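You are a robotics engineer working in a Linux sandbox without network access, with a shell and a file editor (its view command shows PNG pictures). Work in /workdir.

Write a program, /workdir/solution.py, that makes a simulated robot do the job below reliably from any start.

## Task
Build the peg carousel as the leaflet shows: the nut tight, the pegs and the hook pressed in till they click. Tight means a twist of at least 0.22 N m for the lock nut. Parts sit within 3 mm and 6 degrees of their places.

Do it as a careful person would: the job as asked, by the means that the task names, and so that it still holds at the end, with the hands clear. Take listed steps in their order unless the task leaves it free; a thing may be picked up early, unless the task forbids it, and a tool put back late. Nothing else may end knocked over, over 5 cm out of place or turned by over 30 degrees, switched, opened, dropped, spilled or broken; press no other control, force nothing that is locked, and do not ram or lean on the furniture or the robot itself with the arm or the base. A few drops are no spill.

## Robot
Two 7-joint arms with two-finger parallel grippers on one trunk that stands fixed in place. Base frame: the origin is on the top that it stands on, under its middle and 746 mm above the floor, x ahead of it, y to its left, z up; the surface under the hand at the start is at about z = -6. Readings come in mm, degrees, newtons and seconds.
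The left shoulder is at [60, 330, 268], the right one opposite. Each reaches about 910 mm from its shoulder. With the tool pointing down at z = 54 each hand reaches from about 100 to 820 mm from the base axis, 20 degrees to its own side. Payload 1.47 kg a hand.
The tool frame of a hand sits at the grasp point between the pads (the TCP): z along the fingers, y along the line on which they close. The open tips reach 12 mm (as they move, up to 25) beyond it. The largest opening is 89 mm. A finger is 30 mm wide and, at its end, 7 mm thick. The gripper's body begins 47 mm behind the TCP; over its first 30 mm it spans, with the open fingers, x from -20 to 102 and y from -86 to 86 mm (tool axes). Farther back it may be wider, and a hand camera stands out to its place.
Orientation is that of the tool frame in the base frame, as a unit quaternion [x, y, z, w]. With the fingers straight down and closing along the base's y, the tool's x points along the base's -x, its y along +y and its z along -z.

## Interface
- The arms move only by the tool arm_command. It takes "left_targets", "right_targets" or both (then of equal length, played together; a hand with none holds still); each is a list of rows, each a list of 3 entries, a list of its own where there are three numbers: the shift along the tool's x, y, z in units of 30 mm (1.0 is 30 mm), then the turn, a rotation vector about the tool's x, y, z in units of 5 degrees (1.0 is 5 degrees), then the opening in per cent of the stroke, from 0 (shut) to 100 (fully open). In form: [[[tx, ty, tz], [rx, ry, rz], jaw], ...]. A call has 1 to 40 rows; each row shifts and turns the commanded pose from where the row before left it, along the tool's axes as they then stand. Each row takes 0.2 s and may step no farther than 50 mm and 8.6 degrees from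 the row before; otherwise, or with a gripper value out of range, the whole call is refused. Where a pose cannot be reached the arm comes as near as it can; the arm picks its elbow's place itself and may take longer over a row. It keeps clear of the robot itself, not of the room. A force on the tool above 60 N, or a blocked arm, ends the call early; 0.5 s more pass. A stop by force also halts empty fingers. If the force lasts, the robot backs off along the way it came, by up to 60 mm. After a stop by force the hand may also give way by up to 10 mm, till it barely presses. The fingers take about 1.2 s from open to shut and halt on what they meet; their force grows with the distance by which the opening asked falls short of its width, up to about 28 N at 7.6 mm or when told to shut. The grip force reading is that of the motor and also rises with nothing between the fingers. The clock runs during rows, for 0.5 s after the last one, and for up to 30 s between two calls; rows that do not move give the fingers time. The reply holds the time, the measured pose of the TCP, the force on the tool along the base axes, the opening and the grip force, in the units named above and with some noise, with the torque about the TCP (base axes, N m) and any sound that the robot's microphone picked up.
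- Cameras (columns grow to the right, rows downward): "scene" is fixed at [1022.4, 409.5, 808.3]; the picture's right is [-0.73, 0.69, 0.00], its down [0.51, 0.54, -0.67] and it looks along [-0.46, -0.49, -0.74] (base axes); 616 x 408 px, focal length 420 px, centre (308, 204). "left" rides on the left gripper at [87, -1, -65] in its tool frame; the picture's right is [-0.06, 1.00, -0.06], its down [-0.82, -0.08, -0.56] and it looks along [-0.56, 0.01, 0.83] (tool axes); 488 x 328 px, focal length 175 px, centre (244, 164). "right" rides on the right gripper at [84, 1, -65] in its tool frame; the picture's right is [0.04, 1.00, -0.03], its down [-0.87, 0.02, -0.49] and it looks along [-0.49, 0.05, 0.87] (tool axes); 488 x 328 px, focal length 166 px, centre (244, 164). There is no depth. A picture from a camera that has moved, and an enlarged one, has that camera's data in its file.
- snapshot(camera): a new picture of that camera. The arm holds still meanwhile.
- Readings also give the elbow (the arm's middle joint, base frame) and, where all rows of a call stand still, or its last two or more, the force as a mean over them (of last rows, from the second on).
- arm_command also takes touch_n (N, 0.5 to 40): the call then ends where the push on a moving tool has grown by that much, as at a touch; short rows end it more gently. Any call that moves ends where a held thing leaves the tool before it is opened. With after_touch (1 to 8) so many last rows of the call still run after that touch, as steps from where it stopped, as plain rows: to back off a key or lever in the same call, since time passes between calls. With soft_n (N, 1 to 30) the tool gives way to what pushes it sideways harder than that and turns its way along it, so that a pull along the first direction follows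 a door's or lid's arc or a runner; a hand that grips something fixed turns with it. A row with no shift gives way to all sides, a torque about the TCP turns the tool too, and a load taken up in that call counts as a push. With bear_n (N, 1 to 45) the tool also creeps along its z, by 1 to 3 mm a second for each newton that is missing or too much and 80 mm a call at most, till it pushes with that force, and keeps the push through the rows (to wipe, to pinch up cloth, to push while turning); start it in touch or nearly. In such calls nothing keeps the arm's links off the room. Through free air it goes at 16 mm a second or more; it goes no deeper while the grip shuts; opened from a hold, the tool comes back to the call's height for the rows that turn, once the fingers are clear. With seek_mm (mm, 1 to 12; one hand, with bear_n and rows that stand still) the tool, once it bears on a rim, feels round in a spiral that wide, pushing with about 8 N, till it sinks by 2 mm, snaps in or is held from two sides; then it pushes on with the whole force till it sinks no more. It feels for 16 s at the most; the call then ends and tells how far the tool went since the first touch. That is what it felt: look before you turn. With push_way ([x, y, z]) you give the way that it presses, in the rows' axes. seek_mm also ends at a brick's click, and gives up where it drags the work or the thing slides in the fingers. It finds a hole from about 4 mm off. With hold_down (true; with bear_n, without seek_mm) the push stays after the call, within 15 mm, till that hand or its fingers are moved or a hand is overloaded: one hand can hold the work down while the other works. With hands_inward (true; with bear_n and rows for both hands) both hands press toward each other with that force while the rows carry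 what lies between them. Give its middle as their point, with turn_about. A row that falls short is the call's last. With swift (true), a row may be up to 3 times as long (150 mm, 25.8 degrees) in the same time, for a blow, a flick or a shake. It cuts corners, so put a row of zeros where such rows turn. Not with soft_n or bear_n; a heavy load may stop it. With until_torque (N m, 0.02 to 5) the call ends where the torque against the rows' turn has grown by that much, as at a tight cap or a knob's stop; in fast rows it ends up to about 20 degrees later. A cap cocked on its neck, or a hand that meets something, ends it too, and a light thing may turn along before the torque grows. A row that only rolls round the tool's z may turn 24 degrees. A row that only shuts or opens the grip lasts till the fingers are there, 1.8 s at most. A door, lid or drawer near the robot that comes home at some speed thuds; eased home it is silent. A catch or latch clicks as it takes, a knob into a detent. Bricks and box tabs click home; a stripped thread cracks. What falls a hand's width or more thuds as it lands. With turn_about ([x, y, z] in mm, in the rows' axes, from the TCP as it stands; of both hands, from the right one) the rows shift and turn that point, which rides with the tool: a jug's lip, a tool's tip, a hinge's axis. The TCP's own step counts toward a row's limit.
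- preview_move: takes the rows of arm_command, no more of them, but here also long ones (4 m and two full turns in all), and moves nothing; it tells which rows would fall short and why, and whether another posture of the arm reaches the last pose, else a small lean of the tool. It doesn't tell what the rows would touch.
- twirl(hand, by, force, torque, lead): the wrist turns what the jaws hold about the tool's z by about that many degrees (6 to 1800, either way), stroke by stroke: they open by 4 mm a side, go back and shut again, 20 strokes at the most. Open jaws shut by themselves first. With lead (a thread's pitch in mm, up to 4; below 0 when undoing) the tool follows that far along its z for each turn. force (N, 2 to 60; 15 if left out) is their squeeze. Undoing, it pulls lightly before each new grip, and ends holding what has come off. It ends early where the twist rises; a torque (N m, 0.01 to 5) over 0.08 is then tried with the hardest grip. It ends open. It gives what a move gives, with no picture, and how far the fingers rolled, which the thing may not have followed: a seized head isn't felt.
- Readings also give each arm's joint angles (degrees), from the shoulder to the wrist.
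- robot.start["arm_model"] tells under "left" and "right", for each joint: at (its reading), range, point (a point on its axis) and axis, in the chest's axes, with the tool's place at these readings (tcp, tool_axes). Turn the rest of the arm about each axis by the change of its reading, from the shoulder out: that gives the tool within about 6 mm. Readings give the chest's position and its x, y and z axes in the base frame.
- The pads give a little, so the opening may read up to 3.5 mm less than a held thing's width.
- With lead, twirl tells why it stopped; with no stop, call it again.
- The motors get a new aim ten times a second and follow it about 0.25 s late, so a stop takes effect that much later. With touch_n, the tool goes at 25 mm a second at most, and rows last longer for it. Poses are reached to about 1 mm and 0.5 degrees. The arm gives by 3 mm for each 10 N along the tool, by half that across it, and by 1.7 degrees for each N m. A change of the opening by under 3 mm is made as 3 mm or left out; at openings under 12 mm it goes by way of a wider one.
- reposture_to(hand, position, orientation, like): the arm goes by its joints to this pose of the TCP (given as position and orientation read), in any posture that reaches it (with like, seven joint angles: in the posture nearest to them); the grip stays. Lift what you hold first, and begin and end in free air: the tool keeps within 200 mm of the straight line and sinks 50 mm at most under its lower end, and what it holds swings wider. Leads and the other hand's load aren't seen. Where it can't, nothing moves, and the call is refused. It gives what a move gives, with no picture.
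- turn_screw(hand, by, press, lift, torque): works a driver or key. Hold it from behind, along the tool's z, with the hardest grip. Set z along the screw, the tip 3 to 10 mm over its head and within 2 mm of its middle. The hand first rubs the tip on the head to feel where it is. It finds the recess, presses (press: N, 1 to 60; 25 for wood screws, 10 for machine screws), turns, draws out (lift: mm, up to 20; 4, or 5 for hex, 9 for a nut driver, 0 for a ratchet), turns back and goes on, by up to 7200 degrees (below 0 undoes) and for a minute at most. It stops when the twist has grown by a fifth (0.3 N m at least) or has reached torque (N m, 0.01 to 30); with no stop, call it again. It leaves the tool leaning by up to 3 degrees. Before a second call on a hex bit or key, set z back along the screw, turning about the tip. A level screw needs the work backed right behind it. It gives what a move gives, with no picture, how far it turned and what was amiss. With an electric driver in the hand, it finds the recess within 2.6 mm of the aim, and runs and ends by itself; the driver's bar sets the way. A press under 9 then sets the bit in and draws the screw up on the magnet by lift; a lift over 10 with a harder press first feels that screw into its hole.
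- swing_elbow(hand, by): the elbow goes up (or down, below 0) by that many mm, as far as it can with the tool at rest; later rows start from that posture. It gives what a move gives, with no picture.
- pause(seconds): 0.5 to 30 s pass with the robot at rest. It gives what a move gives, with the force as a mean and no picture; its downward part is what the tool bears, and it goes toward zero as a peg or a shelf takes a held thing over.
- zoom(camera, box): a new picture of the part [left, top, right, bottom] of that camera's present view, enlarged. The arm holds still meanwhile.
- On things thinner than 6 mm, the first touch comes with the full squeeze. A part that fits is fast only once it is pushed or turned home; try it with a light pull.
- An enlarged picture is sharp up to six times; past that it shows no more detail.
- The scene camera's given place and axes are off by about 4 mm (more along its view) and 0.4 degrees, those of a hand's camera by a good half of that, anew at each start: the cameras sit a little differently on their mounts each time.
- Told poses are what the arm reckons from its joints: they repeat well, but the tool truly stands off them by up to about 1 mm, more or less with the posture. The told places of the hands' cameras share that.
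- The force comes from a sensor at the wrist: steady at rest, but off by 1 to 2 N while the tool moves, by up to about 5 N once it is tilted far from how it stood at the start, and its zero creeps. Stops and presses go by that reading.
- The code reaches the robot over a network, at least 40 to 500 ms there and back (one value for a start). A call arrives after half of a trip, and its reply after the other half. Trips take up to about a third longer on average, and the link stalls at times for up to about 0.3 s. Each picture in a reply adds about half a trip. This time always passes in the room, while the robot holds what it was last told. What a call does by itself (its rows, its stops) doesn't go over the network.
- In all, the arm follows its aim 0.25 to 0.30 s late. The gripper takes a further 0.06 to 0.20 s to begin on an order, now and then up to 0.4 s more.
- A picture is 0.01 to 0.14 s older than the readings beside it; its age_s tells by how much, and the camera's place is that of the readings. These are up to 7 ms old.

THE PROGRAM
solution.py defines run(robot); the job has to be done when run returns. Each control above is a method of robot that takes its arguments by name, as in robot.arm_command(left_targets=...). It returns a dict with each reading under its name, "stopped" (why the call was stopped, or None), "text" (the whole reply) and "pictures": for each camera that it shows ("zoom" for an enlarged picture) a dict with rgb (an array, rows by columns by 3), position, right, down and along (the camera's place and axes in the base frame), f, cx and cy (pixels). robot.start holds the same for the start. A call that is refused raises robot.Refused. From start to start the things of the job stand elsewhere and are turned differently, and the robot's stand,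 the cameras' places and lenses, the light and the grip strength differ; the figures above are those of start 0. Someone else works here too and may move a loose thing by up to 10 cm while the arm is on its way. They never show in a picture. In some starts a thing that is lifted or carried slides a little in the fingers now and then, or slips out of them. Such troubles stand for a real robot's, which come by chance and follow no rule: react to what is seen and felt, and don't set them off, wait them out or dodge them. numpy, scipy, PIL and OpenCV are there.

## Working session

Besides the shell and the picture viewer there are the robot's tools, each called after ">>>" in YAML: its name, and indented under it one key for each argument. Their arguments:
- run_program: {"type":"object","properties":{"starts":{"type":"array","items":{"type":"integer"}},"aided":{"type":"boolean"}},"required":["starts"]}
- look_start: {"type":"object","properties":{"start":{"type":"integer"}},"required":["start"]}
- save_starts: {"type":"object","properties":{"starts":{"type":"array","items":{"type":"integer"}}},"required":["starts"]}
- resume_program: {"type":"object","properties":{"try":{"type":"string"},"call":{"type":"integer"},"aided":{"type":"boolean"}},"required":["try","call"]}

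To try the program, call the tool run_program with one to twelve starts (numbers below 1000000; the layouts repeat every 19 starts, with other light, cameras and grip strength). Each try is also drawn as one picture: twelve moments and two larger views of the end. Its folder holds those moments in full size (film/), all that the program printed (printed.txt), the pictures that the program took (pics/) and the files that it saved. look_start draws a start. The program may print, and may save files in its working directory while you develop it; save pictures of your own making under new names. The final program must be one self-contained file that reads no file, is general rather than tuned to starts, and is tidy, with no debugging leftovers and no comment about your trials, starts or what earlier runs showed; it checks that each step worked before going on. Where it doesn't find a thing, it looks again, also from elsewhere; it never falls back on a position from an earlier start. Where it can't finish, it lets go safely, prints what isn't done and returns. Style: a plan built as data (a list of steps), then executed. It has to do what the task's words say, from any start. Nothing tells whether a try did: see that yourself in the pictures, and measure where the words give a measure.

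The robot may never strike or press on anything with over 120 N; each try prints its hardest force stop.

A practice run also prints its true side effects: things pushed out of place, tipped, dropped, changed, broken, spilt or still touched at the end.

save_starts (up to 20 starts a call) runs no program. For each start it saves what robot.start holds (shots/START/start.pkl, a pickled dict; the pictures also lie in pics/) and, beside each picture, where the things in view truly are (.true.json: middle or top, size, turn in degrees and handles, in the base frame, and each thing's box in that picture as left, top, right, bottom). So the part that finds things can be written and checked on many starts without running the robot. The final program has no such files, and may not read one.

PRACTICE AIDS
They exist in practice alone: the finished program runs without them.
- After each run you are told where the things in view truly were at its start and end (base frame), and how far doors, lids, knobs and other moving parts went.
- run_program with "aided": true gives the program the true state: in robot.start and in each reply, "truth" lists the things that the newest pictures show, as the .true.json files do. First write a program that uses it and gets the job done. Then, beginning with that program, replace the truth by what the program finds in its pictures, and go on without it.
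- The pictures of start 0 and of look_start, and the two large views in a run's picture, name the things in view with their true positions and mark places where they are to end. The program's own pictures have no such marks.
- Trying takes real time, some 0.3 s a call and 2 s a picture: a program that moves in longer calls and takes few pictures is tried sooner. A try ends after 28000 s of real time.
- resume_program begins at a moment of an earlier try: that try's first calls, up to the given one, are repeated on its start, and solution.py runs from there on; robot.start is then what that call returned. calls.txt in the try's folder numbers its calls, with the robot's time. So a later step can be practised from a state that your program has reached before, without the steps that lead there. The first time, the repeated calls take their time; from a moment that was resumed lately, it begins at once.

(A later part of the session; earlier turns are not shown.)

```bash
cd /workdir && cat src/a_base.py src/b_shapes.py
```

```text
"""Builds the peg carousel: arms, lock nut, yellow pegs, red pegs, hook.

Lengths are in mm, angles in degrees; poses are 4x4 matrices in the base frame.
"""
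from functools import lru_cache, partial
from itertools import product

import cv2
import numpy as np
from numpy.linalg import inv, norm
from scipy.optimize import least_squares
from scipy.spatial.transform import Rotation


class Trouble(Exception):
    """A step did not work out."""


# ---------------------------------------------------------------- poses

def pose(position=(0, 0, 0), axes=np.eye(3)):
    out = np.eye(4)
    out[:3, :3], out[:3, 3] = axes, position
    return out


def shift(x=0.0, y=0.0, z=0.0):
    return pose((x, y, z))


def twist(v):
    """The pose with shift v[:3] and rotation vector v[3:6]."""
    return pose(v[:3], cv2.Rodrigues(np.radians(np.asarray(v[3:6], float)))[0])


def turn(x=0.0, y=0.0, z=0.0):
    return twist((0, 0, 0, x, y, z))


def untwist(T):
    return np.r_[T[:3, 3], np.degrees(Rotation.from_matrix(T[:3, :3]).as_rotvec())]


def apply(T, points):
    return np.asarray(points, float) @ T[:3, :3].T + T[:3, 3]


def heading(v):
    return np.degrees(np.arctan2(v[1], v[0]))


def wrap(angle, period=360):
    return (angle + period / 2) % period - period / 2


def arccos(c):
    return np.degrees(np.arccos(np.clip(c, -1, 1)))


DOWN = turn(y=180)


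# ---------------------------------------------------------------- arm kinematics

def read_pose(reply, side):
    return pose(reply[side + "_position"], Rotation.from_quat(reply[side + "_orientation"]).as_matrix())


class Chain:
    """Forward and inverse kinematics of one arm, for many postures at once (radians)."""

    WRIST = 247

    def __init__(self, start, side):
        model, chest = start["arm_model"][side], np.array(start["chest axes"])
        self.zero = np.radians(model["at"])
        self.low, self.high = np.radians(model["range"]).T
        self.points = np.array(model["point"]) @ chest + start["chest position"]
        self.axes = np.array(model["axis"]) @ chest
        self.axes /= norm(self.axes, axis=1)[:, None]
        self.cross = [np.cross(np.eye(3), axis) for axis in self.axes]
        self.tool = read_pose(start, side)

    def forward(self, Q):
        """Tool poses, and each joint's point and axis."""
        T = np.tile(np.eye(4), (len(Q), 1, 1))
        R, t = T[:, :3, :3], T[:, :3, 3]
        points, axes = np.zeros((2, len(Q), 7, 3))
        for j, K in enumerate(self.cross):
            points[:, j], axes[:, j] = R @ self.points[j] + t, R @ self.axes[j]
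            a = (Q[:, j] - self.zero[j])[:, None, None]
            R = R @ (np.eye(3) + np.sin(a) * K + (1 - np.cos(a)) * (K @ K))
            t = points[:, j] - R @ self.points[j]
        T[:, :3, :3], T[:, :3, 3] = R, t
        return T @ self.tool, points, axes

    def solve(self, goals):
        """Elbow-up postures for tool poses, and which of them are well within reach."""
        goals = np.reshape(goals, (-1, 4, 4))
        wrist = goals[:, :3, 3] - self.WRIST * goals[:, :3, 2] - self.points[0]
        Q = np.tile(np.radians([0, 10, 0, 80, 0, 70, 0]), (len(goals), 1))
        Q[:, 0] = np.arctan2(wrist[:, 1], wrist[:, 0]) * self.axes[0, 2]
        rest = self.forward(Q)[0][:, :3, :3].transpose(0, 2, 1) @ goals[:, :3, :3]
        Q[:, 6] = np.arctan2(rest[:, 1, 0] - rest[:, 0, 1], rest[:, 0, 0] + rest[:, 1, 1])
        Q[:, 6] *= np.sign(self.axes[6] @ self.tool[:3, 2])
        for i in range(30):
            T, points, axes = self.forward(Q)
            spin = Rotation.from_matrix(goals[:, :3, :3] @ T[:, :3, :3].transpose(0, 2, 1)).as_rotvec()
            error = np.c_[(goals[:, :3, 3] - T[:, :3, 3]) / 300, spin]
            J = np.concatenate([np.cross(axes, T[:, None, :3, 3] - points) / 300, axes], 2)
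            ease = -Q * np.array([0, 0, 0.3, 0, 0.05, 0, 0]) * (i < 22)
            left = error - np.einsum("njk,nj->nk", J, ease)
            step = ease + (J @ np.linalg.solve(J.transpose(0, 2, 1) @ J + 2e-3 * np.eye(6), left[..., None]))[..., 0]
            Q += step / np.maximum(1, np.abs(step).max(1) / 0.3)[:, None]
            Q[:, 6] = wrap(Q[:, 6], 2 * np.pi)
            Q[:, :6] = np.clip(Q[:, :6], self.low[:6] + np.radians([8, 8, 8, 25, 8, 8]), self.high[:6] - np.radians(8))
        return Q, (norm(error, axis=1) < 0.003) & (np.abs(Q[:, 6]) < self.high[6] - np.radians(15))


# ---------------------------------------------------------------- shapes

class Shape:
    """A union of boxes and cylinders; each has a pose, half sizes and the corners it is drawn with."""

    def __init__(self, poses, halves, rounds, corners):
        self.poses, self.halves, self.rounds, self.corners = poses, halves, rounds, corners

    def __getitem__(self, which):
        return Shape(self.poses[which], self.halves[which], self.rounds[which], self.corners[which])

    def at(self, T):
        return Shape(T @ self.poses, self.halves, self.rounds, apply(T, self.corners))

    def local(self, points):
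        return (np.reshape(points, (1, -1, 3)) - self.poses[:, None, :3, 3]) @ self.poses[:, :3, :3]

    def distances(self, points):
        """Signed distance of each point from each piece."""
        p = np.abs(self.local(points))
        d = p - self.halves[:, None]
        r = self.rounds
        d[r, :, 0] = np.hypot(p[r, :, 0], p[r, :, 1]) - self.halves[r, None, 0]
        d[r, :, 1] = -1e3
        x, y, z = d.transpose(2, 0, 1)
        outside = np.maximum(x, 0) ** 2 + np.maximum(y, 0) ** 2 + np.maximum(z, 0) ** 2
        return np.sqrt(outside) + np.minimum(np.maximum(np.maximum(x, y), z), 0)

    def distance(self, points, within=40.0):
        """Signed distance of each point from the whole, capped at `within`."""
        middle = points.mean(0)
        near = self.distances(middle)[:, 0] < norm(points - middle, axis=1).max() + within
        return self[near].distances(points).min(0, initial=within)

    def hides(self, points, eye):
        """Which points cannot be seen from the eye."""
        start = self.local(eye)
        way = self.local(points) - start + 1e-9
        a, b = (-self.halves[:, None] - start) / way, (self.halves[:, None] - start) / way
        enter, leave = np.minimum(a, b).max(2), np.maximum(a, b).min(2)
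        return ((enter < leave) & (enter > 0) & (enter < 1 - 6 / norm(points - eye, axis=1))).any(0)

    def skin(self, pitch):
        """Points spread over the surface."""
        out = []
        for T, half, is_round in zip(self.poses, self.halves, self.rounds):
            steps = [np.linspace(-1, 1, int(np.ceil(2 * h / pitch)) + 1) for h in half]
            p = np.array(list(product(*steps)))
            p = p[np.abs(p).max(1) == 1]
            if is_round:
                p[:, :2] *= (np.abs(p[:, :2]).max(1) / (norm(p[:, :2], axis=1) + 1e-9))[:, None]
            out.append(apply(T, p * half))
        out = np.concatenate(out)
        return out[np.unique(np.round(out / (0.4 * pitch)), axis=0, return_index=True)[1]]


def union(*shapes):
    return Shape(*(np.concatenate([getattr(s, name) for s in shapes])
                   for name in ("poses", "halves", "rounds", "corners")))


def box(x, y, z, taper=(1, 1), is_round=False):
    """A piece over the ranges given (one number: plus and minus it); taper scales its first z face."""
    span = np.array([(-v, v) if np.isscalar(v) else v for v in (x, y, z)], float)
    middle, half = span.mean(1), (span[:, 1] - span[:, 0]) / 2
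    angle = np.radians(np.arange(7.5, 360, 15))
    rim = np.c_[np.cos(angle), np.sin(angle)]
    rim = rim if is_round else np.sign(rim)
    corners = np.r_[np.c_[rim * taper, -np.ones(len(rim))], np.c_[rim, np.ones(len(rim))]] * half + middle
    return Shape(pose(middle)[None], np.abs(half)[None], np.array([is_round]), corners[None])


def disc(radius, z, taper=1.0):
    return box(radius, radius, z, (taper, taper), True)


def ring(inner, outer, z, count):
    chord = np.tan(np.pi / count)
    piece = box((-z[1], -z[0]), outer * chord, (inner, outer), (1, inner / outer)).at(turn(y=90))
    return union(*(piece.at(turn(z=360 * k / count)) for k in range(count)))


def wire(radius, path):
    """A round wire along (x, z) points."""
    path = np.array(path, float)
    return union(*(disc(radius, (-0.5, norm(b - a) + 0.5)).at(shift(a[0], 0, a[1]) @ turn(y=heading((b - a)[::-1])))
                   for a, b in zip(path, path[1:])))


def both_sides(shape):
    return union(shape, shape.at(turn(z=180)))


# The jig, in the board's frame: origin on the hub's top, x toward the peg rack, y toward the robot.
MAT_TOP, TABLE_TOP, STUD_TOP = -60.0, -72.0, 32.5
SOCKET_RADIUS, SOCKET_HALF = 24.0, 5.3
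GROUND = union(box(900, 900, (-200, TABLE_TOP)), box((-320, 330), 135, (-200, MAT_TOP)))
JIG = union(
    ring(89, 95, (MAT_TOP, 0), 20), disc(40, (MAT_TOP, -8)), disc(36, (-8, 0)),
    disc(8, (0, 7.5)), disc(4, (0, 20)), disc(3, (0, STUD_TOP)),
    box((-308, -284), 120, (MAT_TOP, -42)), box((-208, -198), 120, (MAT_TOP, -42)),
    box((174, 322), (-54, 124), (-8, 0)), box((174, 180), (-54, 124), (MAT_TOP, 0)),
    box((316, 322), (-54, 124), (MAT_TOP, 0)), disc(3, (MAT_TOP, -48)).at(shift(272, -112)))

# The gripper, in the tool's frame.
STROKE = 88.8
PALM = union(box((-21, 28), 51, (-100, -47)), box(37, 51, (-155, -100)), box((-56, -32), 17, (-120, -82)),
             box((74, 112), 18, (-100, -64)), box((28, 84), 18, (-124, -90)), box(40, (-40, 52), (-190, -155)),
             disc(50, (-300, -190)))
PALM_POINTS = np.r_[PALM[:5].skin(18), PALM[5:].skin(40)]


def tip(width):
    """How far the fingertips reach beyond the TCP at this opening."""
    return np.sqrt(54.7 ** 2 - (35 - (88.9 - width) / 2) ** 2) - 30


def fingers(width):
    finger = union(box(16, (0, 6.5), (-40, 0)), box(9, (6.5, 13.5), (-40, -9)), box(14, (0, 18), (-60, -39)),
                   box(8, (18, 30), (-62, -46)), box(8, (30, 52 - 0.12 * width), (-72, -57)))
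    return both_sides(finger.at(shift(0, width / 2, tip(width))))


@lru_cache(None)
def hand_points(width):
    """Points on the fingers and on the rest of the gripper."""
    ends = both_sides(box(16, (0, 6.5), (-4, 0)).at(shift(0, width / 2, tip(width))))
    return np.r_[fingers(width).skin(9), ends.skin(4)], PALM_POINTS


@lru_cache(None)
def hand_outposts(width):
    """A few of the gripper's points, for a quick first test."""
    finger = [(x, y, 0) for x in (-16, -5, 5, 16) for y in (0, 6.5)] + [(0, 45, -60)]
    finger += [(side * x, y, z) for side in (-1, 1) for x, y, z in ((9, 13.5, -9), (16, 3, -40), (14, 18, -42),
                                                                    (14, 9, -54), (14, 9, -60))]
    finger = np.array(finger) + (0, width / 2, tip(width))
    return np.r_[finger, finger * (1, -1, 1), [(-21, 0, -47), (28, 0, -47), (-56, 0, -82), (112, 0, -64)]]
```

```bash
cd /workdir && cat src/c_photo.py src/d_parts.py
```

```text
# ---------------------------------------------------------------- pictures

def camera_pose(picture):
    axes = np.c_[picture["right"], picture["down"], picture["along"]]
    return pose(picture["position"], Rotation.from_matrix(axes).as_matrix())


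class Photo:
    """A picture with its camera, its palette and the known things that may stand in the view."""

    def __init__(self, rgb, f, centre, T, white=(255, 255, 255), wood=0.0, screens=None):
        self.rgb, self.f, self.centre, self.T = rgb, f, np.asarray(centre) - 0.5, T
        self.white, self.wood, self.screens = np.float32(white), wood, screens
        self.size = np.array(rgb.shape[1::-1])
        self.scores = {}

    def project(self, points):
        d = (np.asarray(points) - self.T[:3, 3]) @ self.T[:3, :3]
        return d[..., :2] / np.maximum(d[..., 2:], 5) * self.f + self.centre

    def scale(self, points):
        """Pixels per mm at these points."""
        return self.f / np.maximum((points - self.T[:3, 3]) @ self.T[:3, 2], 5)

    def sees(self, points):
        pixels = self.project(points)
        seen = ((pixels > 2) & (pixels < self.size - 3)).all(1)
        if self.screens is not None and seen.any():
            drawn = self.project(self.screens.corners)
            near = ((drawn.min(1) < pixels[seen].max(0)) & (drawn.max(1) > pixels[seen].min(0))).all(1)
            seen &= ~self.screens[near].hides(points, self.T[:3, 3])
        return seen

    def paint(self, image, shape, value, grow=0):
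        """Fills the shape's silhouette in an image of the picture's size."""
        for corners in np.int32(np.clip(self.project(shape.corners), -2e4, 2e4) * 8):
            hull = cv2.convexHull(corners)
            cv2.fillConvexPoly(image, hull, value, shift=3)
            if grow:
                cv2.polylines(image, [hull], True, value, 2 * grow, shift=3)
        return image

    def layers(self, colour):
        """Per pixel, how surely it has the colour (0 to 1), and a plain measure of it to place edges by."""
        if colour not in self.scores:
            low, span = {"blue": (0.17, 0.4), "red": (0.15, 0.4), "white": (-1.0, 1.0),
                         "yellow": (max(0.08, 1.25 * self.wood), 0.35)}[colour]
            rgb = cv2.GaussianBlur(self.rgb / self.white, (0, 0), 0.7)
            sure = np.clip((tint(np.log(rgb + 0.05), colour) - low) / span, 0, 1)
            self.scores[colour] = np.float32(np.dstack([sure, tint(rgb, colour)]))
        return self.scores[colour]

    def score(self, colour):
        return self.layers(colour)[..., 0].copy()


def tint(rgb, colour):
    r, g, b = np.moveaxis(rgb, -1, 0)
    if colour == "blue":
        return b - r
    if colour == "red":
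        return r - g - 0.8 * np.maximum(g - b, 0)
    return g - b - np.abs(r - g) if colour == "yellow" else g - 1.5 * np.abs(r - b)


def sample(image, pixels):
    pixels = np.float32(pixels)
    return cv2.remap(image, pixels[..., 0], pixels[..., 1], cv2.INTER_LINEAR)


def find_edges(layers, pixels, normals, reach):
    """Along each outward normal, the offset and depth of the best fall in colour within reach."""
    span = int(np.ceil(reach)) + 6
    steps = np.arange(-span, span + 1.0)
    sure, plain = np.moveaxis(sample(layers, pixels[:, None] + steps[:, None] * normals[:, None]), -1, 0)
    fall = sure[:, 3:-6] - sure[:, 8:-1]
    best = (fall * (1 - 0.5 * (steps[4:-5] / span) ** 2)).argmax(1)
    window = best[:, None] + np.arange(8)
    slope = np.take_along_axis(plain[:, :-1] - plain[:, 1:], window, 1)
    slope = np.maximum(slope - 0.35 * slope.max(1, keepdims=True), 1e-6)
    return (slope * (steps[window] + 0.5)).sum(1) / slope.sum(1), fall[np.arange(len(best)), best]


def fit_edges(outline, images, T, photos, slack, reaches):
    """Moves a pose till its outline lies on the edges in the photos.

    slack is the expected error along and about the thing's own axes. Returns the pose and, for
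    each point of the outline in view, how well it met an edge.
    """
    first = T
    for reach in reaches:
        rows, errors, depths = [], [], []
        for k, (photo, image) in enumerate(zip(photos, images)):
            points, normals = outline(T, photo)
            if len(points) < 8:
                continue
            pixels, scale = photo.project(points), photo.scale(points)
            offset, depth = find_edges(image, pixels, normals, reach * scale.mean())
            way = np.c_[normals, -((pixels - photo.centre) * normals).sum(1) / photo.f] @ photo.T[:3, :3].T @ T[:3, :3]
            spin = np.radians(np.cross(apply(inv(T), points), way))
            rows.append(np.c_[way, spin, np.outer(1 / scale, np.arange(len(photos)) == k)])
            errors.append(offset / scale)
            depths.append(depth)
        if not rows:
            return T, np.zeros(1)
        A, b, firm = np.concatenate(rows), np.concatenate(errors), np.clip(np.concatenate(depths) * 4 - 0.4, 0, 1)
        stiff = 1 / np.r_[slack, np.ones(len(photos))] ** 2
        pull = stiff * np.r_[untwist(inv(T) @ first), np.zeros(len(photos))]
        step = np.zeros(len(stiff))
        for width in (reach, reach / 2, reach / 4):
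            weight = 0.3 * firm / (1 + ((b - A @ step) / width) ** 2) ** 2
            step = np.linalg.solve((A.T * weight) @ A + np.diag(stiff), (A.T * weight) @ b + pull)
        T = T @ twist(step)
    return T, firm / (1 + ((b - A @ step) / 1.1) ** 4)


def silhouette(shape, pitch, T, photo):
    """Points in view on the outline of a shape at a pose, and their outward normals in the picture."""
    shape = shape.at(T)
    hulls = [corners[cv2.convexHull(np.float32(pixels), returnPoints=False)[:, 0]]
             for corners, pixels in zip(shape.corners, photo.project(shape.corners))]
    starts, ends = np.concatenate(hulls), np.concatenate([np.roll(hull, -1, 0) for hull in hulls])
    run = np.r_[0, np.cumsum(norm(ends - starts, axis=1))]
    part, edge = np.modf(np.interp(np.arange(pitch / 2, run[-1], pitch), run, np.arange(len(run))))
    starts, ends = starts[edge.astype(int)], ends[edge.astype(int)]
    points, along = starts + part[:, None] * (ends - starts), photo.project(ends) - photo.project(starts)
    normals = np.c_[along[:, 1], -along[:, 0]] / (norm(along, axis=1)[:, None] + 1e-9)
    filled = photo.paint(np.zeros(photo.rgb.shape[:2], np.uint8), shape, 255)
    keep = sample(filled, [photo.project(points) + 2.5 * normals])[0] < 60
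    keep[keep] = photo.sees(points[keep])
    return points[keep], normals[keep]


def socket_outline(T, photo):
    """The rims of the hub's six sockets, with normals that point into them."""
    sides = [T @ turn(z=60 * k) @ shift(SOCKET_RADIUS) @ turn(z=90 * j) for k in range(6) for j in range(4)]
    rim = np.c_[np.ones(6), np.linspace(-0.7, 0.7, 6), np.zeros(6)] * SOCKET_HALF
    points, ahead = (np.concatenate([apply(S, rim + (0, dy, 0)) for S in sides]) for dy in (0, 0.1))
    along = photo.project(ahead) - photo.project(points)
    return points, np.c_[along[:, 1], -along[:, 0]] / norm(along, axis=1)[:, None]


def spot_hub(photo, middle, half, pitch, yaws):
    """The best match of the hub's top on the level patch round a point: its quality and pose."""
    steps = np.arange(-half, half, pitch)
    grid = np.stack(np.broadcast_arrays(steps[:, None], steps, 0), -1) + middle
    flat = sample(np.float32(photo.rgb.min(2)), photo.project(grid))
    n = int(52 / pitch)
    x, y = np.mgrid[-n:n + 1, -n:n + 1] * pitch
    found = []
    for yaw in yaws:
        radius, angle = np.hypot(x, y), np.radians(wrap(heading((x, y)) - yaw, 60))
        socket = np.maximum(np.abs(radius * np.cos(angle) - SOCKET_RADIUS), np.abs(radius * np.sin(angle)))
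        model = cv2.GaussianBlur(np.float32((radius < 36) & (socket > SOCKET_HALF)), (0, 0), 1)
        match = cv2.matchTemplate(flat, model, cv2.TM_CCOEFF_NORMED)
        match[cv2.matchTemplate(flat, model, cv2.TM_CCOEFF) < 20 * model.var() * model.size] = 0
        i, j = np.unravel_index(match.argmax(), match.shape)
        found.append((match[i, j], pose(grid[i + n, j + n]) @ turn(z=yaw)))
    return max(found, key=lambda item: item[0])


def measure_hub(photo, near):
    """The hub's pose from one close picture, the colour of its top and the quality of the fit."""
    T = spot_hub(photo, near, 85, 0.8, np.arange(60, 120, 4))[1]
    lands = [apply(T @ turn(z=30 + 60 * k), [(r, 0, 0) for r in (20, 24, 28, 31)]) for k in range(6)]
    white = np.median(sample(photo.rgb, photo.project(lands)), (0, 1))
    bright = np.float32(np.clip((photo.rgb.mean(2) / white.mean() - 0.45) / 0.5, 0, 1))
    T, met = fit_edges(socket_outline, [np.dstack([bright, bright])], T, [photo], (30, 30, 30, 1, 1, 10), (3, 3, 2, 1, 0.7, 0.5))
    return T, white, met.mean()


# ---------------------------------------------------------------- the parts

EYES = (47.2, 93.0)
SEAT_LEAN = 31

# A pair of faces to pinch: the frame's y is the closing line. A round one has the part's z as its axis.
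Pinch = namedtuple("Pinch", "frame width is_round cost seats")
Grips = namedtuple("Grips", "tools pinches costs groups seats")


@dataclass(eq=False)
class Kind:
    """What is known of a kind of part, in its own frame (z up when it is built in)."""

    name: str
    colour: str
    count: int
    shape: Shape
    bulk: Shape      # a simpler shape that holds it
    anchor: tuple    # a point well inside it
    stances: list    # the ways it may lie, apart from its heading
    homes: list      # its places in a rack
    pinches: list
    spins: range     # the turns about its z that give the same assembly
    entry: float     # how far above its seat it first meets the carousel

    def __post_init__(self):
        self.skin = self.shape.skin(5)
        self.middle = (self.skin.min(0) + self.skin.max(0)) / 2
        self.is_round = len(self.spins) > 6


@dataclass(eq=False)
class Part:
    kind: Kind
    T: np.ndarray
    pinch: Pinch = None
    clicked: bool = False

    @property
    def bulk(self):
        return self.kind.bulk.at(self.T)

    @property
    def skin(self):
        return apply(self.T, self.kind.skin)

    @property
    def middle(self):
        return apply(self.T, self.kind.middle)


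ARM = Kind(
    "arm", "blue", 6,
    shape=union(box((-6, 37), 6, (0, 8)), box((57, 83), 6, (0, 8)), box(5, 5, (-15, 0)),
                *(ring(7.5, 12.4, (0, 8), 12).at(shift(x)) for x in EYES)),
    bulk=union(box((-6, 93), 6, (0, 8)), box(5, 5, (-15, 0)), *(disc(12.6, (0, 8)).at(shift(x)) for x in EYES)),
    anchor=(66, 0, 4),
    stances=[turn(y=pitch) @ turn(x=roll) for roll in (0, 90, 180, 270) for pitch in (-14, 0, 14)],
    homes=[shift(-296.3, y, -41.7) for y in (-105, -63, -21, 21, 63, 105)],
    pinches=[Pinch(shift(16, 0, 4) @ DOWN, 12, False, 0, True),
             Pinch(shift(EYES[1], 0, 4) @ DOWN, 25, True, 0.5, False),
             Pinch(shift(EYES[0], 0, 4) @ DOWN, 25, True, 3, False),
             Pinch(shift(88, 0, 4) @ turn(x=90), 8, False, 0, False)],
    spins=range(1), entry=15)
NUT = Kind(
    "lock nut", "white", 1,
    shape=union(disc(26.5, (0, 3.5)), disc(17.7, (0, 13))), bulk=union(disc(26.5, (0, 3.5)), disc(18, (0, 13))),
    anchor=(0, 0, 5), stances=[turn(), turn(x=180), turn(x=138)], homes=[],
    pinches=[Pinch(shift(z=8.5) @ DOWN, 36, True, 0, True), Pinch(shift(z=2) @ DOWN, 53, True, 3, False)],
    spins=range(0, 360, 15), entry=16.5)
YELLOW, RED = (Kind(
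    colour + " peg", colour, 6,
    shape=union(disc(10, (0, 10)), disc(10, (12, 10), 0.8), disc(7.4, (-8, 0)), box(6, 4, (-42, -8)),
                box(6, 4, (-54, -42), (0.5, 1))),
    bulk=union(disc(10, (0, 12)), disc(7.4, (-8, 0)), disc(6.3, (-54, -8))),
    anchor=(0, 0, -12), stances=[turn(y=lean) @ turn(z=roll) for lean in (76, 94) for roll in (10, 80)],
    homes=[shift(x, y) for y in (-34, 104, 12, 58) for x in (200, 248, 296)],
    pinches=[Pinch(shift(z=5) @ DOWN, 20, True, 0, True), Pinch(shift(z=-30) @ DOWN, 8, True, 0, False),
             Pinch(shift(z=-21) @ turn(x=90), 66, False, 2, False)],
    spins=range(0, 360, 15), entry=54) for colour in ("yellow", "red"))
HOOK_SHAPE = union(disc(9, (0, 22.5)), wire(3, [(0, 22), (0, 29)] + [(20.5 * np.cos(a), 57 + 20.5 * np.sin(a))
                                                                    for a in np.radians(np.linspace(212, -12, 11))]))
HOOK = Kind(
    "hook", "blue", 1, shape=HOOK_SHAPE, bulk=HOOK_SHAPE, anchor=(0, 0, 12),
    stances=[turn()] + [turn(x=lean) @ turn(z=face) for lean in (84, 98) for face in (0, 180)], homes=[],
    pinches=[Pinch(shift(z=58) @ DOWN, 6, False, 0, True), Pinch(shift(z=11) @ turn(z=90) @ DOWN, 18, True, 0, False)],
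    spins=range(0, 360, 60), entry=11.5)
KINDS = (ARM, NUT, YELLOW, RED, HOOK)


@lru_cache(None)
def grips(kind):
    """The tool poses, in the part's frame, at which the pads lie well on a pinch and touch nothing else of it."""
    out, skin = [], kind.shape.skin(2)
    places = np.array(list(product(range(-20, 21, 4), (-14, -8, -4, -1.5, 0, 1.3, 2.6, 4, 6, 8, 11, 14))))
    for index, pinch in enumerate(kind.pinches):
        plane = np.array([(x, pinch.width / 2 - 0.5, z) for x, z in product(np.arange(-40, 40, 1.0), repeat=2)])
        faces = plane[kind.shape.distance(apply(pinch.frame, plane)) < 0]
        whole = apply(inv(pinch.frame), skin)
        options = []
        for pitch in range(0, 360, 15):
            (face_x, _, face_z), (x, y, z) = (apply(turn(y=-pitch), points).T for points in (faces, whole))
            for side, depth in places:
                wide = np.abs(y) > pinch.width / 2 + 0.8
                if (wide & (np.abs(x - side) < 18) & (z < depth + 1.5)).any() or z.min() < depth - 62:
                    continue
                on = (np.abs(face_x - side) < 14.5) & (face_z < depth - 0.5) & (face_z > depth - 39)
                if on.sum() > 12:
                    off = abs(face_x[on].mean() - side) + 0.4 * (depth - face_z[on].mean())
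                    options.append((pitch, side, depth, on.sum(), off))
        most = max(option[3] for option in options)
        for (pitch, side, depth, area, off), flip in product(options, (0, 180)):
            if area > 0.25 * most:
                tool = pinch.frame @ turn(y=pitch) @ shift(side, 0, depth - tip(pinch.width)) @ turn(z=flip)
                lowest = apply(tool, hand_outposts(pinch.width))[:, 2].min()
                seats = pinch.seats and arccos(-tool[2, 2]) < SEAT_LEAN and lowest > 1.2 and area > 0.4 * most
                out.append((tool, index, 4 * (1 - area / most) + 0.05 * off, 1000 * index + pitch + flip / 180, seats))
    return Grips(*(np.array(column) for column in zip(*out)))


def squared(held, pinch):
    """A part's pose in the tool's frame, set as the shut pads make it lie."""
    frame = held @ pinch.frame
    line = frame[:3, 1] * np.sign(frame[1, 1])
    if pinch.is_round:
        line = np.array([0, 1, 0]) - held[1, 2] * held[:3, 2]
    spin = Rotation.align_vectors([(0, 1, 0)], [line])[0].as_matrix()
    return pose(frame[:3, 3] * (1, 0, 1), spin @ frame[:3, :3]) @ inv(pinch.frame)
```

```bash
cd /workdir && cat src/e_find.py src/f_hand.py
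```

```text
# ---------------------------------------------------------------- finding things

LEAFLET_LEAN = turn(x=-28)
LEAFLET = union(box(214, (-4, 12), (0, 300)).at(LEAFLET_LEAN), box(200, (60, 150), (0, 100)))


def locate(part, photos, slack=(8, 8, 8, 20, 20, 20), reaches=(7, 5, 4, 3, 2, 1.5), pivot=None, shape=None):
    """A part's pose refined in the photos, and how well each point of its outline was met.

    slack holds along and about the axes of pivot, or else of the part at its middle.
    """
    kind = part.kind
    pivot = part.T @ pose(kind.middle) if pivot is None else pivot
    inner = inv(pivot) @ part.T
    drawn = (shape or kind.shape).at(inner)

    def outline(T, photo):
        points, normals = silhouette(drawn, 1.7, T, photo)
        if kind is NUT:
            face = 13 * (apply(inv(T @ inner), photo.T[:3, 3])[2] > 0)
            rim, outward = silhouette(disc(4.3, (face, face + 0.01)), 0.7, T @ inner, photo)
            return np.r_[points, rim], np.r_[normals, -outward]
        return points, normals

    T, met = fit_edges(outline, [photo.layers(kind.colour) for photo in photos], pivot, photos, slack, reaches)
    return T @ inner, met


def shown(photos, colour, points):
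    """How much of the colour the photos show at those of the points that they see."""
    values = np.concatenate([sample(photo.score(colour), [photo.project(points)])[0, photo.sees(points)]
                             for photo in photos])
    return values.mean() if len(values) else 0.0


def find_leaflet(board, photos):
    """The leaflet's stand: a white sheet that rises from the table behind the board."""
    across = np.linspace(-200, 200, 12)
    inside = [(x, 0, 10) for x in across] + [(x, 0, z) for x in (-200, 200) for z in (30, 60, 90, 120)]
    outside = [(x, -10, -6) for x in across] + [(x, 0, z) for x in (-225, 225) for z in (10, 20, 30, 40)]
    places = np.array([board @ shift(x, y, TABLE_TOP) for x in range(-160, 161, 8) for y in range(136, 250, 4)])
    places = np.concatenate([places @ turn(z=yaw) for yaw in range(-16, 17, 2)])
    score = 0
    for probes, sign in ((inside, 1), (outside, -1)):
        points = apply(LEAFLET_LEAN, probes) @ places[:, :3, :3].transpose(0, 2, 1) + places[:, None, :3, 3]
        score += sign * sum(sample(photo.score("white"), photo.project(points)).mean(1) for photo in photos)
    outline = partial(silhouette, box(210, (0, 3), (0, 297)).at(LEAFLET_LEAN), 8)
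    return LEAFLET.at(fit_edges(outline, [photo.layers("white") for photo in photos], places[score.argmax()], photos,
                                (5, 5, 0.01, 0.01, 0.01, 2), (9, 9, 6, 3))[0])


def find_cloth(board, photos):
    """Boxes round wide yellow things on the table."""
    grid = np.stack(np.broadcast_arrays(np.arange(-620, 520, 6)[:, None], np.arange(-190, 320, 6), -45), -1)
    votes = np.sort([sample(photo.score("yellow"), photo.project(apply(board, grid))) for photo in photos], 0)[-2]
    count, labels = cv2.connectedComponents(cv2.morphologyEx(np.uint8(votes > 0.7), cv2.MORPH_OPEN, np.ones((7, 7))))
    spans = [np.c_[grid[labels == k].min(0), grid[labels == k].max(0)] for k in range(1, count)]
    return [box(x, y, (TABLE_TOP, -25)).at(board) for x, y, _ in spans]


def find_racked(board, photos, known):
    """The parts that sit in their racks and are not yet known."""
    found = []
    for kind in KINDS:
        for home in kind.homes:
            part = Part(kind, board @ home)
            if any(norm(other.middle - part.middle) < 10 for other in known + found):
                continue
            if shown(photos, kind.colour, part.skin[kind.skin[:, 2] > 4]) > 0.35:
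                top = None if kind is ARM else kind.shape[:2]
                part.T, met = locate(part, photos, (1, 1, 0.1, 0.01, 0.01, 1), (3, 2, 1.5), part.T, top)
                if met.mean() > 0.7 and len(met) > 40 and norm(untwist(inv(board @ home) @ part.T)) < 3.5:
                    found.append(part)
    return found


@lru_cache(None)
def templates(kind, pitch):
    """For each stance and heading: the turn, and voxel offsets from the anchor inside and beside the part."""
    cloud = np.random.default_rng(0).uniform(kind.skin.min(0) - 14, kind.skin.max(0) + 14, (8000, 3))
    inside = cloud[kind.shape.distance(cloud) < -1.2][:40]
    out = []
    for stance in kind.stances:
        around, skin = apply(stance, cloud[:1500]), apply(stance, kind.skin)
        gap = norm(around[:, None, :2] - skin[::3, :2], axis=2).min(1)
        beside = cloud[np.argsort(np.abs(gap - 10) + 0.2 * np.abs(around[:, 2] - skin[:, 2].mean()))[:20]]
        for yaw in range(0, 360, 60 if kind is NUT else 10):
            T = turn(z=yaw) @ stance
            out.append((T, np.round(apply(T, np.r_[inside, beside] - kind.anchor) / pitch).astype(int)))
    return tuple(np.array(column) for column in zip(*out))


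def search(kind, board, span, photos, known, solids):
    """Finds parts of a kind between two x of the board, until none is missing or nothing more fits.

    The photos vote for voxels by colour; the part's templates that match the votes best are fitted.
    """
    pitch, pad = 3.0, 32
    low = np.array([span[0], -215, TABLE_TOP + 2])
    counts = ((np.array([span[1], 260, 30]) - low) / pitch).astype(int)
    voxels = np.float32(apply(board, np.indices(counts).reshape(3, -1).T * pitch + low))
    pixels = [np.float32(photo.project(voxels)).reshape(counts[0], -1, 2) for photo in photos]
    images = [cv2.GaussianBlur(photo.score(kind.colour), (0, 0), 1.5) for photo in photos]
    explained = [part.bulk for part in known if part.kind.colour == kind.colour]
    if kind is NUT:
        explained += [disc(37, (-10, 0)).at(board), solids[solids.corners[..., 2].max(1) > board[2, 3] + 25]]
    found, failures, untried = [], 0, np.ones(len(voxels), bool)
    turns, offsets = templates(kind, pitch)
    weights = np.float32(np.r_[np.full(40, 1 / 40), np.full(20, -1 / 20)])
    while failures < 4 and sum(part.kind is kind for part in known + found) < kind.count:
        for (photo, image), shape in product(zip(photos, images), explained):
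            photo.paint(image, shape, 0, 3)
        votes = (sum(sample(image, where) for image, where in zip(images, pixels)) / len(photos)).reshape(counts)
        relief = (votes - cv2.blur(votes, (31, 31))).ravel()
        seeds = np.flatnonzero((relief > 0.1) & untried)[::2]
        seeds = seeds[np.argsort(-relief[seeds])[:4000]]
        seeds = seeds[solids.distance(voxels[seeds]) > 1][:1200] if len(seeds) else seeds
        if len(seeds) == 0:
            break
        padded = np.pad(votes, pad)
        strides = np.array(padded.strides) // padded.itemsize
        flat = (np.array(np.unravel_index(seeds, counts)).T + pad) @ strides
        scores = np.array([padded.ravel()[flat[:, None] + offset @ strides] @ weights for offset in offsets])
        spot = voxels[seeds[scores.max(0).argmax()]]
        scores *= norm(voxels[seeds] - spot, axis=1) < 50
        best = scores.max(1)
        of_each_stance = [row[best[row].argmax()] for row in np.arange(len(best)).reshape(len(kind.stances), -1)]
        fits = []
        for k in {*np.argsort(-best)[:4], *of_each_stance}:
            if best[k] > max(0.7 * best.max(), 0.1):
                T = pose(voxels[seeds[scores[k].argmax()]], board[:3, :3]) @ turns[k] @ inv(pose(kind.anchor))
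                fits.append(locate(Part(kind, T), photos))
                if kind in (YELLOW, RED):
                    fits.append(locate(Part(kind, T @ shift(z=-42) @ turn(y=180)), photos))
        fits = [fit for fit in fits if solids.distance(apply(fit[0], kind.skin)).min() > -4]
        T, met = max(fits, key=lambda fit: (fit[1] - 0.6).sum(), default=(None, np.zeros(1)))
        note(2, 'try', kind.name, best.max(), apply(inv(board), spot), len(fits), met.mean(), len(met))
        if met.mean() > 0.65 and len(met) > 60:
            found.append(Part(kind, locate(Part(kind, T), photos, reaches=(4, 3, 2, 1.5, 1))[0]))
            explained = [found[-1].bulk]
        else:
            failures += 1
            untried &= norm(voxels - spot, axis=1) > 25
    return found


# ---------------------------------------------------------------- one hand

class Link:
    """The robot, its latest readings and the number of clicks heard so far."""

    def __init__(self, robot):
        self.robot, self.readings, self.clicks = robot, robot.start, 0

    def call(self, name, **arguments):
        try:
            reply = getattr(self.robot, name)(**arguments)
        except self.robot.Refused as reason:
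            raise Trouble(f"{name} was refused: {reason}") from None
        if "left_position" in reply:
            self.readings = reply
        self.clicks += any(sound in str(reply.get("heard")) for sound in ("snap", "click"))
        return reply


class Hand:
    """One arm with its gripper and camera. load is the part held, with its pose in the tool's frame."""

    def __init__(self, link, side):
        self.link, self.side, self.sign = link, side, 1 if side == "left" else -1
        self.chain = Chain(link.readings, side)
        self.first = link.readings["pictures"][side]
        self.mount = inv(self.chain.tool) @ camera_pose(self.first)
        self.arm_error, self.camera_error = np.eye(4), np.eye(4)
        self.white, self.wood = np.full(3, 230.0), None
        self.jaw, self.load = 100.0, None

    def reading(self, name):
        return np.array(self.link.readings[f"{self.side}_{name}"], float)

    @property
    def pose(self):
        return self.arm_error @ read_pose(self.link.readings, self.side)

    @property
    def width(self):
        return int(round(float(self.reading("gripper_width"))))

    @property
    def joints(self):
        return np.radians(self.reading("joint angles"))

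    @property
    def shape(self):
        return union(PALM, fingers(self.width)).at(self.pose)

    def checked(self, reply, may_stop=False):
        """Whether the call was stopped; a lost part or a stop that was not asked for is a trouble."""
        if self.load and self.width < 3:
            lost, self.load = self.load, None
            raise Trouble(f"the {lost.kind.name} slipped out of the fingers")
        if reply["stopped"] and not may_stop:
            raise Trouble(f"the {self.side} arm was stopped: {reply['stopped']}")
        return bool(reply["stopped"])

    def play(self, steps, **options):
        """Runs steps (shift and turn in the tool's axes)."""
        rows = [[(step[:3] / 30).tolist(), (step[3:] / 5).tolist(), self.jaw] for step in np.array(steps, float)]
        return self.checked(self.link.call("arm_command", **{self.side + "_targets": rows}, **options), bool(options))

    def move(self, goal, **options):
        """Goes straight to a pose; tells whether a touch ended the move."""
        way = untwist(inv(self.pose) @ goal)
        count = int(max(norm(way[:3]) / 40, norm(way[3:]) / 8)) + 1
        return self.play([np.r_[way[:3] @ twist(way * k / count)[:3, :3], way[3:]] / count for k in range(count)],
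                         **options)

    def settle(self, goal, within, **options):
        """Goes to a pose and corrects what the arm lags behind."""
        for _ in range(4):
            way = untwist(inv(self.pose) @ goal)
            if max(norm(way[:3]), norm(way[3:])) < within:
                break
            if self.move(goal, **options):
                return True
        return False

    def jump(self, goal, joints):
        goal = inv(self.arm_error) @ goal
        self.checked(self.link.call("reposture_to", hand=self.side, position=goal[:3, 3].tolist(),
                                    orientation=Rotation.from_matrix(goal[:3, :3]).as_quat().tolist(),
                                    like=np.degrees(joints).tolist()))

    def open(self, width):
        self.load = None
        if abs(self.jaw * STROKE / 100 - width) > 1:
            self.jaw = float(min(100, 100 * width / STROKE))
            self.play([np.zeros(6)])

    def grasp(self, part, pinch):
        """Shuts the fingers on a part, and checks by their opening that they hold it as meant."""
        self.open(0)
        if not -3.5 <= self.width - pinch.width <= (7 if pinch.is_round and pinch.width < 10 else 2.5):
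            found = self.width
            self.open(max(found, pinch.width) + 10)
            raise Trouble(f"the fingers shut to {found} mm on the {part.kind.name}, not {pinch.width} mm")
        self.load = Part(part.kind, squared(inv(self.pose) @ part.T, pinch), pinch)

    def strain(self, Q):
        """A cost of postures: for stretched or folded joints, and for the way from the present one."""
        elbow, wrist, roll = np.degrees(Q[:, [3, 5, 6]]).T
        awkward = np.maximum(45 - elbow, 0) / 15 + np.maximum(25 - np.abs(wrist), 0) / 10
        return awkward + np.maximum(np.abs(roll) - 135, 0) / 25 + 0.25 * np.abs(Q - self.joints).max(1)

    def photograph(self, points, screens=None, tiles=1):
        """An enlarged picture that holds the points, put together from tiles by tiles pictures."""
        centre = np.array([self.first["cx"], self.first["cy"]])
        view = Photo(self.first["rgb"], self.first["f"], centre, self.pose @ self.mount @ self.camera_error)
        pixels = np.clip(view.project(points), 0, view.size)
        zoom = min(6.0, tiles * (view.size / (np.ptp(pixels, axis=0) + 1e-6)).min())
        tile = view.size / max(zoom, tiles + 0.02)
        corner = np.clip((pixels.min(0) + pixels.max(0) - tiles * tile) / 2, 0, view.size - tiles * tile - 1e-6)
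        f, centre = view.f * view.size[0] / tile[0], (centre - corner) * view.size / tile
        pieces = []
        for row, column in product(range(tiles), repeat=2):
            low = corner + tile * (column, row)
            picture = self.link.call("zoom", camera=self.side, box=np.r_[low, low + tile].tolist())["pictures"]["zoom"]
            k = f / picture["f"]
            offset = centre - 0.5 - view.size * (column, row) - k * (np.array([picture["cx"], picture["cy"]]) - 0.5)
            pieces.append(cv2.warpAffine(picture["rgb"], np.c_[k * np.eye(2), offset], view.size.tolist(),
                                         borderMode=cv2.BORDER_REPLICATE))
        rgb = np.vstack([np.hstack(pieces[k:k + tiles]) for k in range(0, len(pieces), tiles)])
        return Photo(rgb, f, centre, self.arm_error @ camera_pose(picture) @ self.camera_error,
                     self.white, self.wood or 0.0, screens)
```

```bash
cd /workdir && cat dev/lib.py dev/collect.py tmp/c1.py tmp/c7.py; ls runs; nproc; free -g
```

```text
import glob,pickle,sys,time,os
for _f in sorted(glob.glob('/workdir/src/*.py')): exec(compile(open(_f).read(),_f,'exec'))
from PIL import Image
np.set_printoptions(suppress=True,linewidth=170,precision=2)
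DATA={int(f.split('start')[1].split('/')[0]):f for f in sorted(glob.glob('/workdir/runs/01[234]_*/data.pkl'))}
def save(ims,f,cols,scale=1):
    w=max(i.shape[1] for i in ims);h=max(i.shape[0] for i in ims)
    M=np.zeros((h*((len(ims)+cols-1)//cols),w*cols,3),np.uint8)
    for i,m in enumerate(ims): M[h*(i//cols):h*(i//cols)+m.shape[0],w*(i%cols):w*(i%cols)+m.shape[1]]=m
    if scale!=1: M=cv2.resize(M,None,fx=scale,fy=scale,interpolation=cv2.INTER_AREA if scale<1 else cv2.INTER_CUBIC)
    Image.fromarray(M).save('/workdir/tmp/'+f)
def draw(im,ph,shape,col=(0,255,0),k=1):
    for c in ph.project(shape.corners): cv2.polylines(im,[np.int32(cv2.convexHull(np.float32((c+.5)*k-.5))*8)],True,col,1,cv2.LINE_AA,3)
    return im
def stitch(tiles,fix=np.eye(4),base=np.zeros(3),**kw):
    p=tiles[0]; t=[q['rgb'] for q in tiles]
    rgb=np.vstack([np.hstack(t[:2]),np.hstack(t[2:])]) if len(t)==4 else t[0]
    return Photo(rgb,p['f'],(p['cx'],p['cy']),pose(base)@camera_pose(p)@fix,**kw)
def load(st):
    d=pickle.load(open(DATA[st],'rb')); x,W=pickle.load(open('/workdir/tmp/cal.pkl','rb'))[st]
    B=pose(x[:3])@turn(z=x[3]); P={'left':[],'right':[],'cal':[]}
    for o in d['out']:
        if o[0] in('survey','cal'):
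            h=int(o[1]=='right'); scr=union(JIG.at(B),union(PALM[:3],fingers(STROKE)).at(o[2]))
            P[o[1] if o[0]=='survey' else 'cal'].append(stitch(o[3],twist(x[4+6*h:10+6*h]),x[16+3*h:19+3*h],white=W[h],screens=scr))
        if o[0]=='scene': P['scene']=stitch(o[3])
    for h in('left','right'):
        def seen(pts):
            pts=apply(B,pts); return np.concatenate([sample(ph.rgb,[ph.project(pts)])[0][ph.sees(pts)] for ph in P[h]])
        m=np.median(seen([(x,y,MAT_TOP) for x in range(-300,301,10) for y in range(-120,121,20)]),0)
        for q in P[h]: q.white=np.float32(q.white[1]*m/m[1]*[1.045,1,0.95])
        l,r,y=q.tones(seen([(x,y,TABLE_TOP) for x in range(-380,381,10) for y in (-175,-155)])); w=np.percentile(y-np.abs(r),70)
        for q in P[h]: q.wood=w
    return B,P,d
def ortho(ph,T,x0,x1,y0,y1,s,grid=0,img=None):
    X,Y=np.meshgrid(np.arange(x0,x1,1/s),np.arange(y1,y0,-1/s))
    im=sample(ph.rgb if img is None else img,ph.project(apply(T,np.stack([X,Y,0*X],-1)))); ov=im.copy()
    if grid:
        for v in range(int(np.ceil(x0/grid))*grid,int(x1),grid): u=int(round((v-x0)*s)); cv2.line(ov,(u,0),(u,len(X)),(0,255,0),1); cv2.putText(im,str(v),(u+1,12),0,.35,(255,0,255),1)
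        for v in range(int(np.ceil(y0/grid))*grid,int(y1),grid): u=int(round((y1-v)*s)); cv2.line(ov,(0,u),(X.shape[1],u),(0,255,0),1); cv2.putText(im,str(v),(1,u-2),0,.35,(255,0,255),1)
    return cv2.addWeighted(im,.75,ov,.25,0)
def closeup(ph,kind,T,size=110,px=380,score=False):
    c=apply(T,kind.middle); k=px/size/ph.scale(c); u=ph.project(c); M=np.array([[k,0,px/2-k*u[0]],[0,k,px/2-k*u[1]]])
    im=cv2.warpAffine(np.uint8(np.dstack([ph.score(kind.colour)*255]*3)) if score else ph.rgb,M,(px,px),flags=cv2.INTER_CUBIC)
    pts,n=kind.outline(T,ph)
    if len(pts):
        off,dep=find_edges(ph.score(kind.colour),ph.project(pts),n,1.5*ph.scale(c))
        for p,o,e in zip(ph.project(pts)*k+M[:,2],off/ph.scale(c),dep): cv2.circle(im,np.int32(p*8),6,(0,255,0) if e>.25 and abs(o)<1.2 else (255,0,255),-1,cv2.LINE_AA,3)
    return im

import pickle,time
class Photo:
    def __init__(s,p,fix=np.eye(4)):
        s.rgb=p['rgb']; s.f=p['f']; s.centre=np.array([p['cx'],p['cy']])-.5
        s.T=pose(p['position'],Rotation.from_matrix(np.c_[p['right'],p['down'],p['along']]).as_matrix())@fix
    def project(s,X):
        d=(np.asarray(X,float)-s.T[:3,3])@s.T[:3,:3]
        return d[...,:2]/np.maximum(d[...,2:],5)*s.f+s.centre
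    def sample(s,im,X):
        p=s.project(X).astype(np.float32); return cv2.remap(im,p[...,0],p[...,1],cv2.INTER_LINEAR)
def spot(ph):
    G=np.stack([*np.meshgrid(np.arange(250,850,2.),np.arange(-450,450,2.),indexing='ij')],-1); G=np.dstack([G,np.full(G.shape[:2],66.)])
    im=ph.sample(ph.rgb.min(2),G).astype(np.float32)
    r=np.hypot(*np.mgrid[-28:29,-28:29])*2
    t=((r<36)*(1-.35*(abs(r-24)<5))).astype(np.float32)
    sc=cv2.matchTemplate(im,t,cv2.TM_CCOEFF_NORMED)
    sc[cv2.matchTemplate(im,t,cv2.TM_CCOEFF)<20*((t-t.mean())**2).sum()]=0
    i,j=np.unravel_index(sc.argmax(),sc.shape); return sc[i,j],G[i+28,j+28]
def run(robot):
    t0=time.time()
    st=robot.start; last=st; out=[]
    hub=max((spot(Photo(st['pictures'][h])) for h in ('left','right')),key=lambda a:a[0])[1]
    ch={h:Chain(st,h) for h in ('left','right')}
    def vantage(h,P,az,pol,d):
        return pose(P)@turn(z=az)@turn(y=pol)@shift(z=d)@turn(x=180)@turn(y=20)@pose(-apply(inv(ch[h].tool),st['pictures'][h]['position']))
    def jump(h,T):
        nonlocal last
        Q,ok=ch[h].solve(T)
        if not ok[0]: print('noik',h,T[:3,3].round(),np.degrees(Q[0]).round()); return False
        q0=np.array(last[h+'_joint angles']); t=last['time']
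        try: last=robot.reposture_to(hand=h,position=T[:3,3].tolist(),orientation=Rotation.from_matrix(T[:3,:3]).as_quat().tolist(),like=np.degrees(Q[0]).tolist())
        except robot.Refused as e: print('refused',h,T[:3,3].round(),q0,np.degrees(Q[0]).round(),e); return False
        out.append(('jump',h,T,q0,np.degrees(Q[0]),last[h+'_joint angles'],last['time']-t,read_pose(last,h)))
        if last['stopped']: print(h,T[:3,3].round(),last['stopped'])
        return True
    def shot(tag,h,P,k,n=1):
        ph=Photo(st['pictures'][h]); tool=None
        if h!='scene': tool=read_pose(last,h); ph.T=tool@inv(ch[h].tool)@ph.T
        size=np.array(ph.rgb.shape[1::-1]); half=size/k*n/2
        c=np.clip(ph.project(P),half,size-half)-half; tiles=[]
        for j in range(n):
            for i in range(n):
                a=c+size/k*[i,j]; r=robot.zoom(camera=h,box=[*map(float,a),*map(float,a+size/k)]); tiles.append(r['pictures']['zoom']); truth.extend(r.get('truth') or [])
        out.append((tag,h,tool,tiles,{k:v for k,v in last.items() if k!='pictures'}))
    truth=[]
    park={h:vantage(h,hub,s*75,58,440) for h,s in (('left',1),('right',-1))}
    for h in ch: jump(h,pose((430,330*(1 if h=='left' else -1),350))@turn(z=-90*(1 if h=='left' else -1))@DOWN); jump(h,park[h])
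    shot('scene','scene',hub+[-120,0,40],1.7)
    for h,s in (('left',1),('right',-1)):
        shot('cal',h,hub,6)
        a0=heading(hub-ch[h].points[0])
        for az,pol,d in ((a0+s*120,55,230),(a0+s*110,20,180),(a0,-15,230),(a0-s*110,20,180)):
            if jump(h,vantage(h,hub,az,pol,d)): shot('cal',h,hub,4)
        C=hub+[10,s*265,-50]
        for az,pol,d in ((-s*90,28,400),(0,0,430),(s*25,30,380)):
            if jump(h,vantage(h,C,az,pol,d)): shot('survey',h,C,3,2)
        jump(h,park[h])
    pickle.dump(dict(start=st,hub=hub,out=out,truth=truth),open('data.pkl','wb'))
    print(round(time.time()-t0),last['time'])
import sys; sys.path.insert(0,'/workdir/dev')
from lib import *
CAL={}
for st in sorted(DATA):
    d=pickle.load(open(DATA[st],'rb')); V=[]
    t=time.time()
    for o in d['out']:
        if o[0]=='cal':
            p=o[3][0]; ph=Photo(p['rgb'],p['f'],(p['cx'],p['cy']),camera_pose(p))
            T,w,s=measure_hub(ph,d['hub']); V.append((int(o[1]=='right'),ph.T,inv(ph.T)@T,w,s))
    T0=V[0][1]@V[0][2]
    def F(x,raw=False):
        B=pose(x[:3])@turn(z=x[3]); r=np.array([untwist(inv(B)@pose(x[16+3*h:19+3*h])@C@twist(x[4+6*h:10+6*h])@M) for h,C,M,w,s in V]); r[:,5]=wrap(r[:,5],60)
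        if raw: return r
        return np.r_[(r/[.4,.4,.4,.5,.5,.15]).ravel(),x[4:16]/np.tile([2,2,6,.25,.25,.25],2),x[16:]/.5]
    x=least_squares(F,np.r_[T0[:3,3],heading(T0[:3,0]),np.zeros(18)]).x
    r=F(x,True)
    print(st,x[:4],x[4:10],x[10:16],x[16:19]-x[19:],'rms',r.std(0),'sh',min(v[4] for v in V).round(2))
    if len(sys.argv)>1 and st==int(sys.argv[1]): print(np.c_[r,[v[3] for v in V],[v[4] for v in V]],time.time()-t)
    CAL[st]=(x,[np.median([v[3] for v in V if v[0]==h],0) for h in (0,1)])
pickle.dump(CAL,open('/workdir/tmp/cal.pkl','wb'))
print({k:np.int32(v[1]).tolist() for k,v in CAL.items()})
import sys; sys.path.insert(0,'/workdir/dev')
import lib
from lib import *
sts=[int(a) for a in sys.argv[1:]] or sorted(DATA); lib.VERBOSE=len(sts)<3
ims=[]; OUT={}
for st in sts:
    B,P,d=load(st); t=time.time(); leaf=find_leaflet(B,P['left']+P['right']); solids=union(GROUND.at(B),JIG.at(B),leaf)
    parts=racked_pegs(B,P['left'],[]); nr=len(parts)
    for h,span,kk in(('right',(-460,60),[(ARM,)]),('left',(40,400),[(HOOK,),(YELLOW,),(RED,),(NUT,)]),('right',(-460,60),[(NUT,)])):
        for kinds in kk: parts+=search(kinds,B,span,P[h],parts,solids)
    tr={tuple(t['centre']):t for t in d['truth']}; err=[]
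    for c,t_ in tr.items():
        isarm='arm' in t_['name']; cand=[(norm(apply(p.T,(50,0,-3.5) if isarm else (0,0,-21))-c),arccos(p.T[2,2])-t_['tilt']) for p in parts if (p.kind is ARM)==isarm]
        e=min(cand); 
        if e[0]>2 or abs(e[1])>4: err.append((t_['name'][-3:],apply(inv(B),c).round().tolist(),t_['tilt'],np.round(e,1).tolist()))
    print(st,[sum(p.kind is k for p in parts) for k in(ARM,NUT,YELLOW,RED,HOOK)],nr,'%.1fs'%(time.time()-t),' '.join('%s%.2f'%(p.kind.name[0],p.met.mean()) for p in parts[nr:]),err)
    OUT[st]=(B,leaf.poses[1]@inv(LEAFLET.poses[1]),[(p.kind.name,p.T) for p in parts])
    if len(sts)<3:
        for ph in P['left']+P['right']:
            im=ph.rgb.copy()
            for p in parts:
                for u in ph.project(p.kind.outline(p.T,ph)[0]): im[int(round(u[1])),int(round(u[0]))]=(0,255,0)
            ims.append(im[40:540,170:820])
if ims: save(ims,'a.png',3)
else: pickle.dump(OUT,open('tmp/found.pkl','wb'))
002_start1
003_start0
005_start0
006_start0
007_start0
008_start0
009_start0
010_start0
011_start0
012_start0
012_start1
013_start11
013_start12
013_start13
013_start14
013_start18
013_start2
013_start3
013_start4
013_start5
013_start6
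013_start7
013_start9
2
               total        used        free      shared  buff/cache   available
Mem:               3           0           3           0           0           3
Swap:              0           0           0
```

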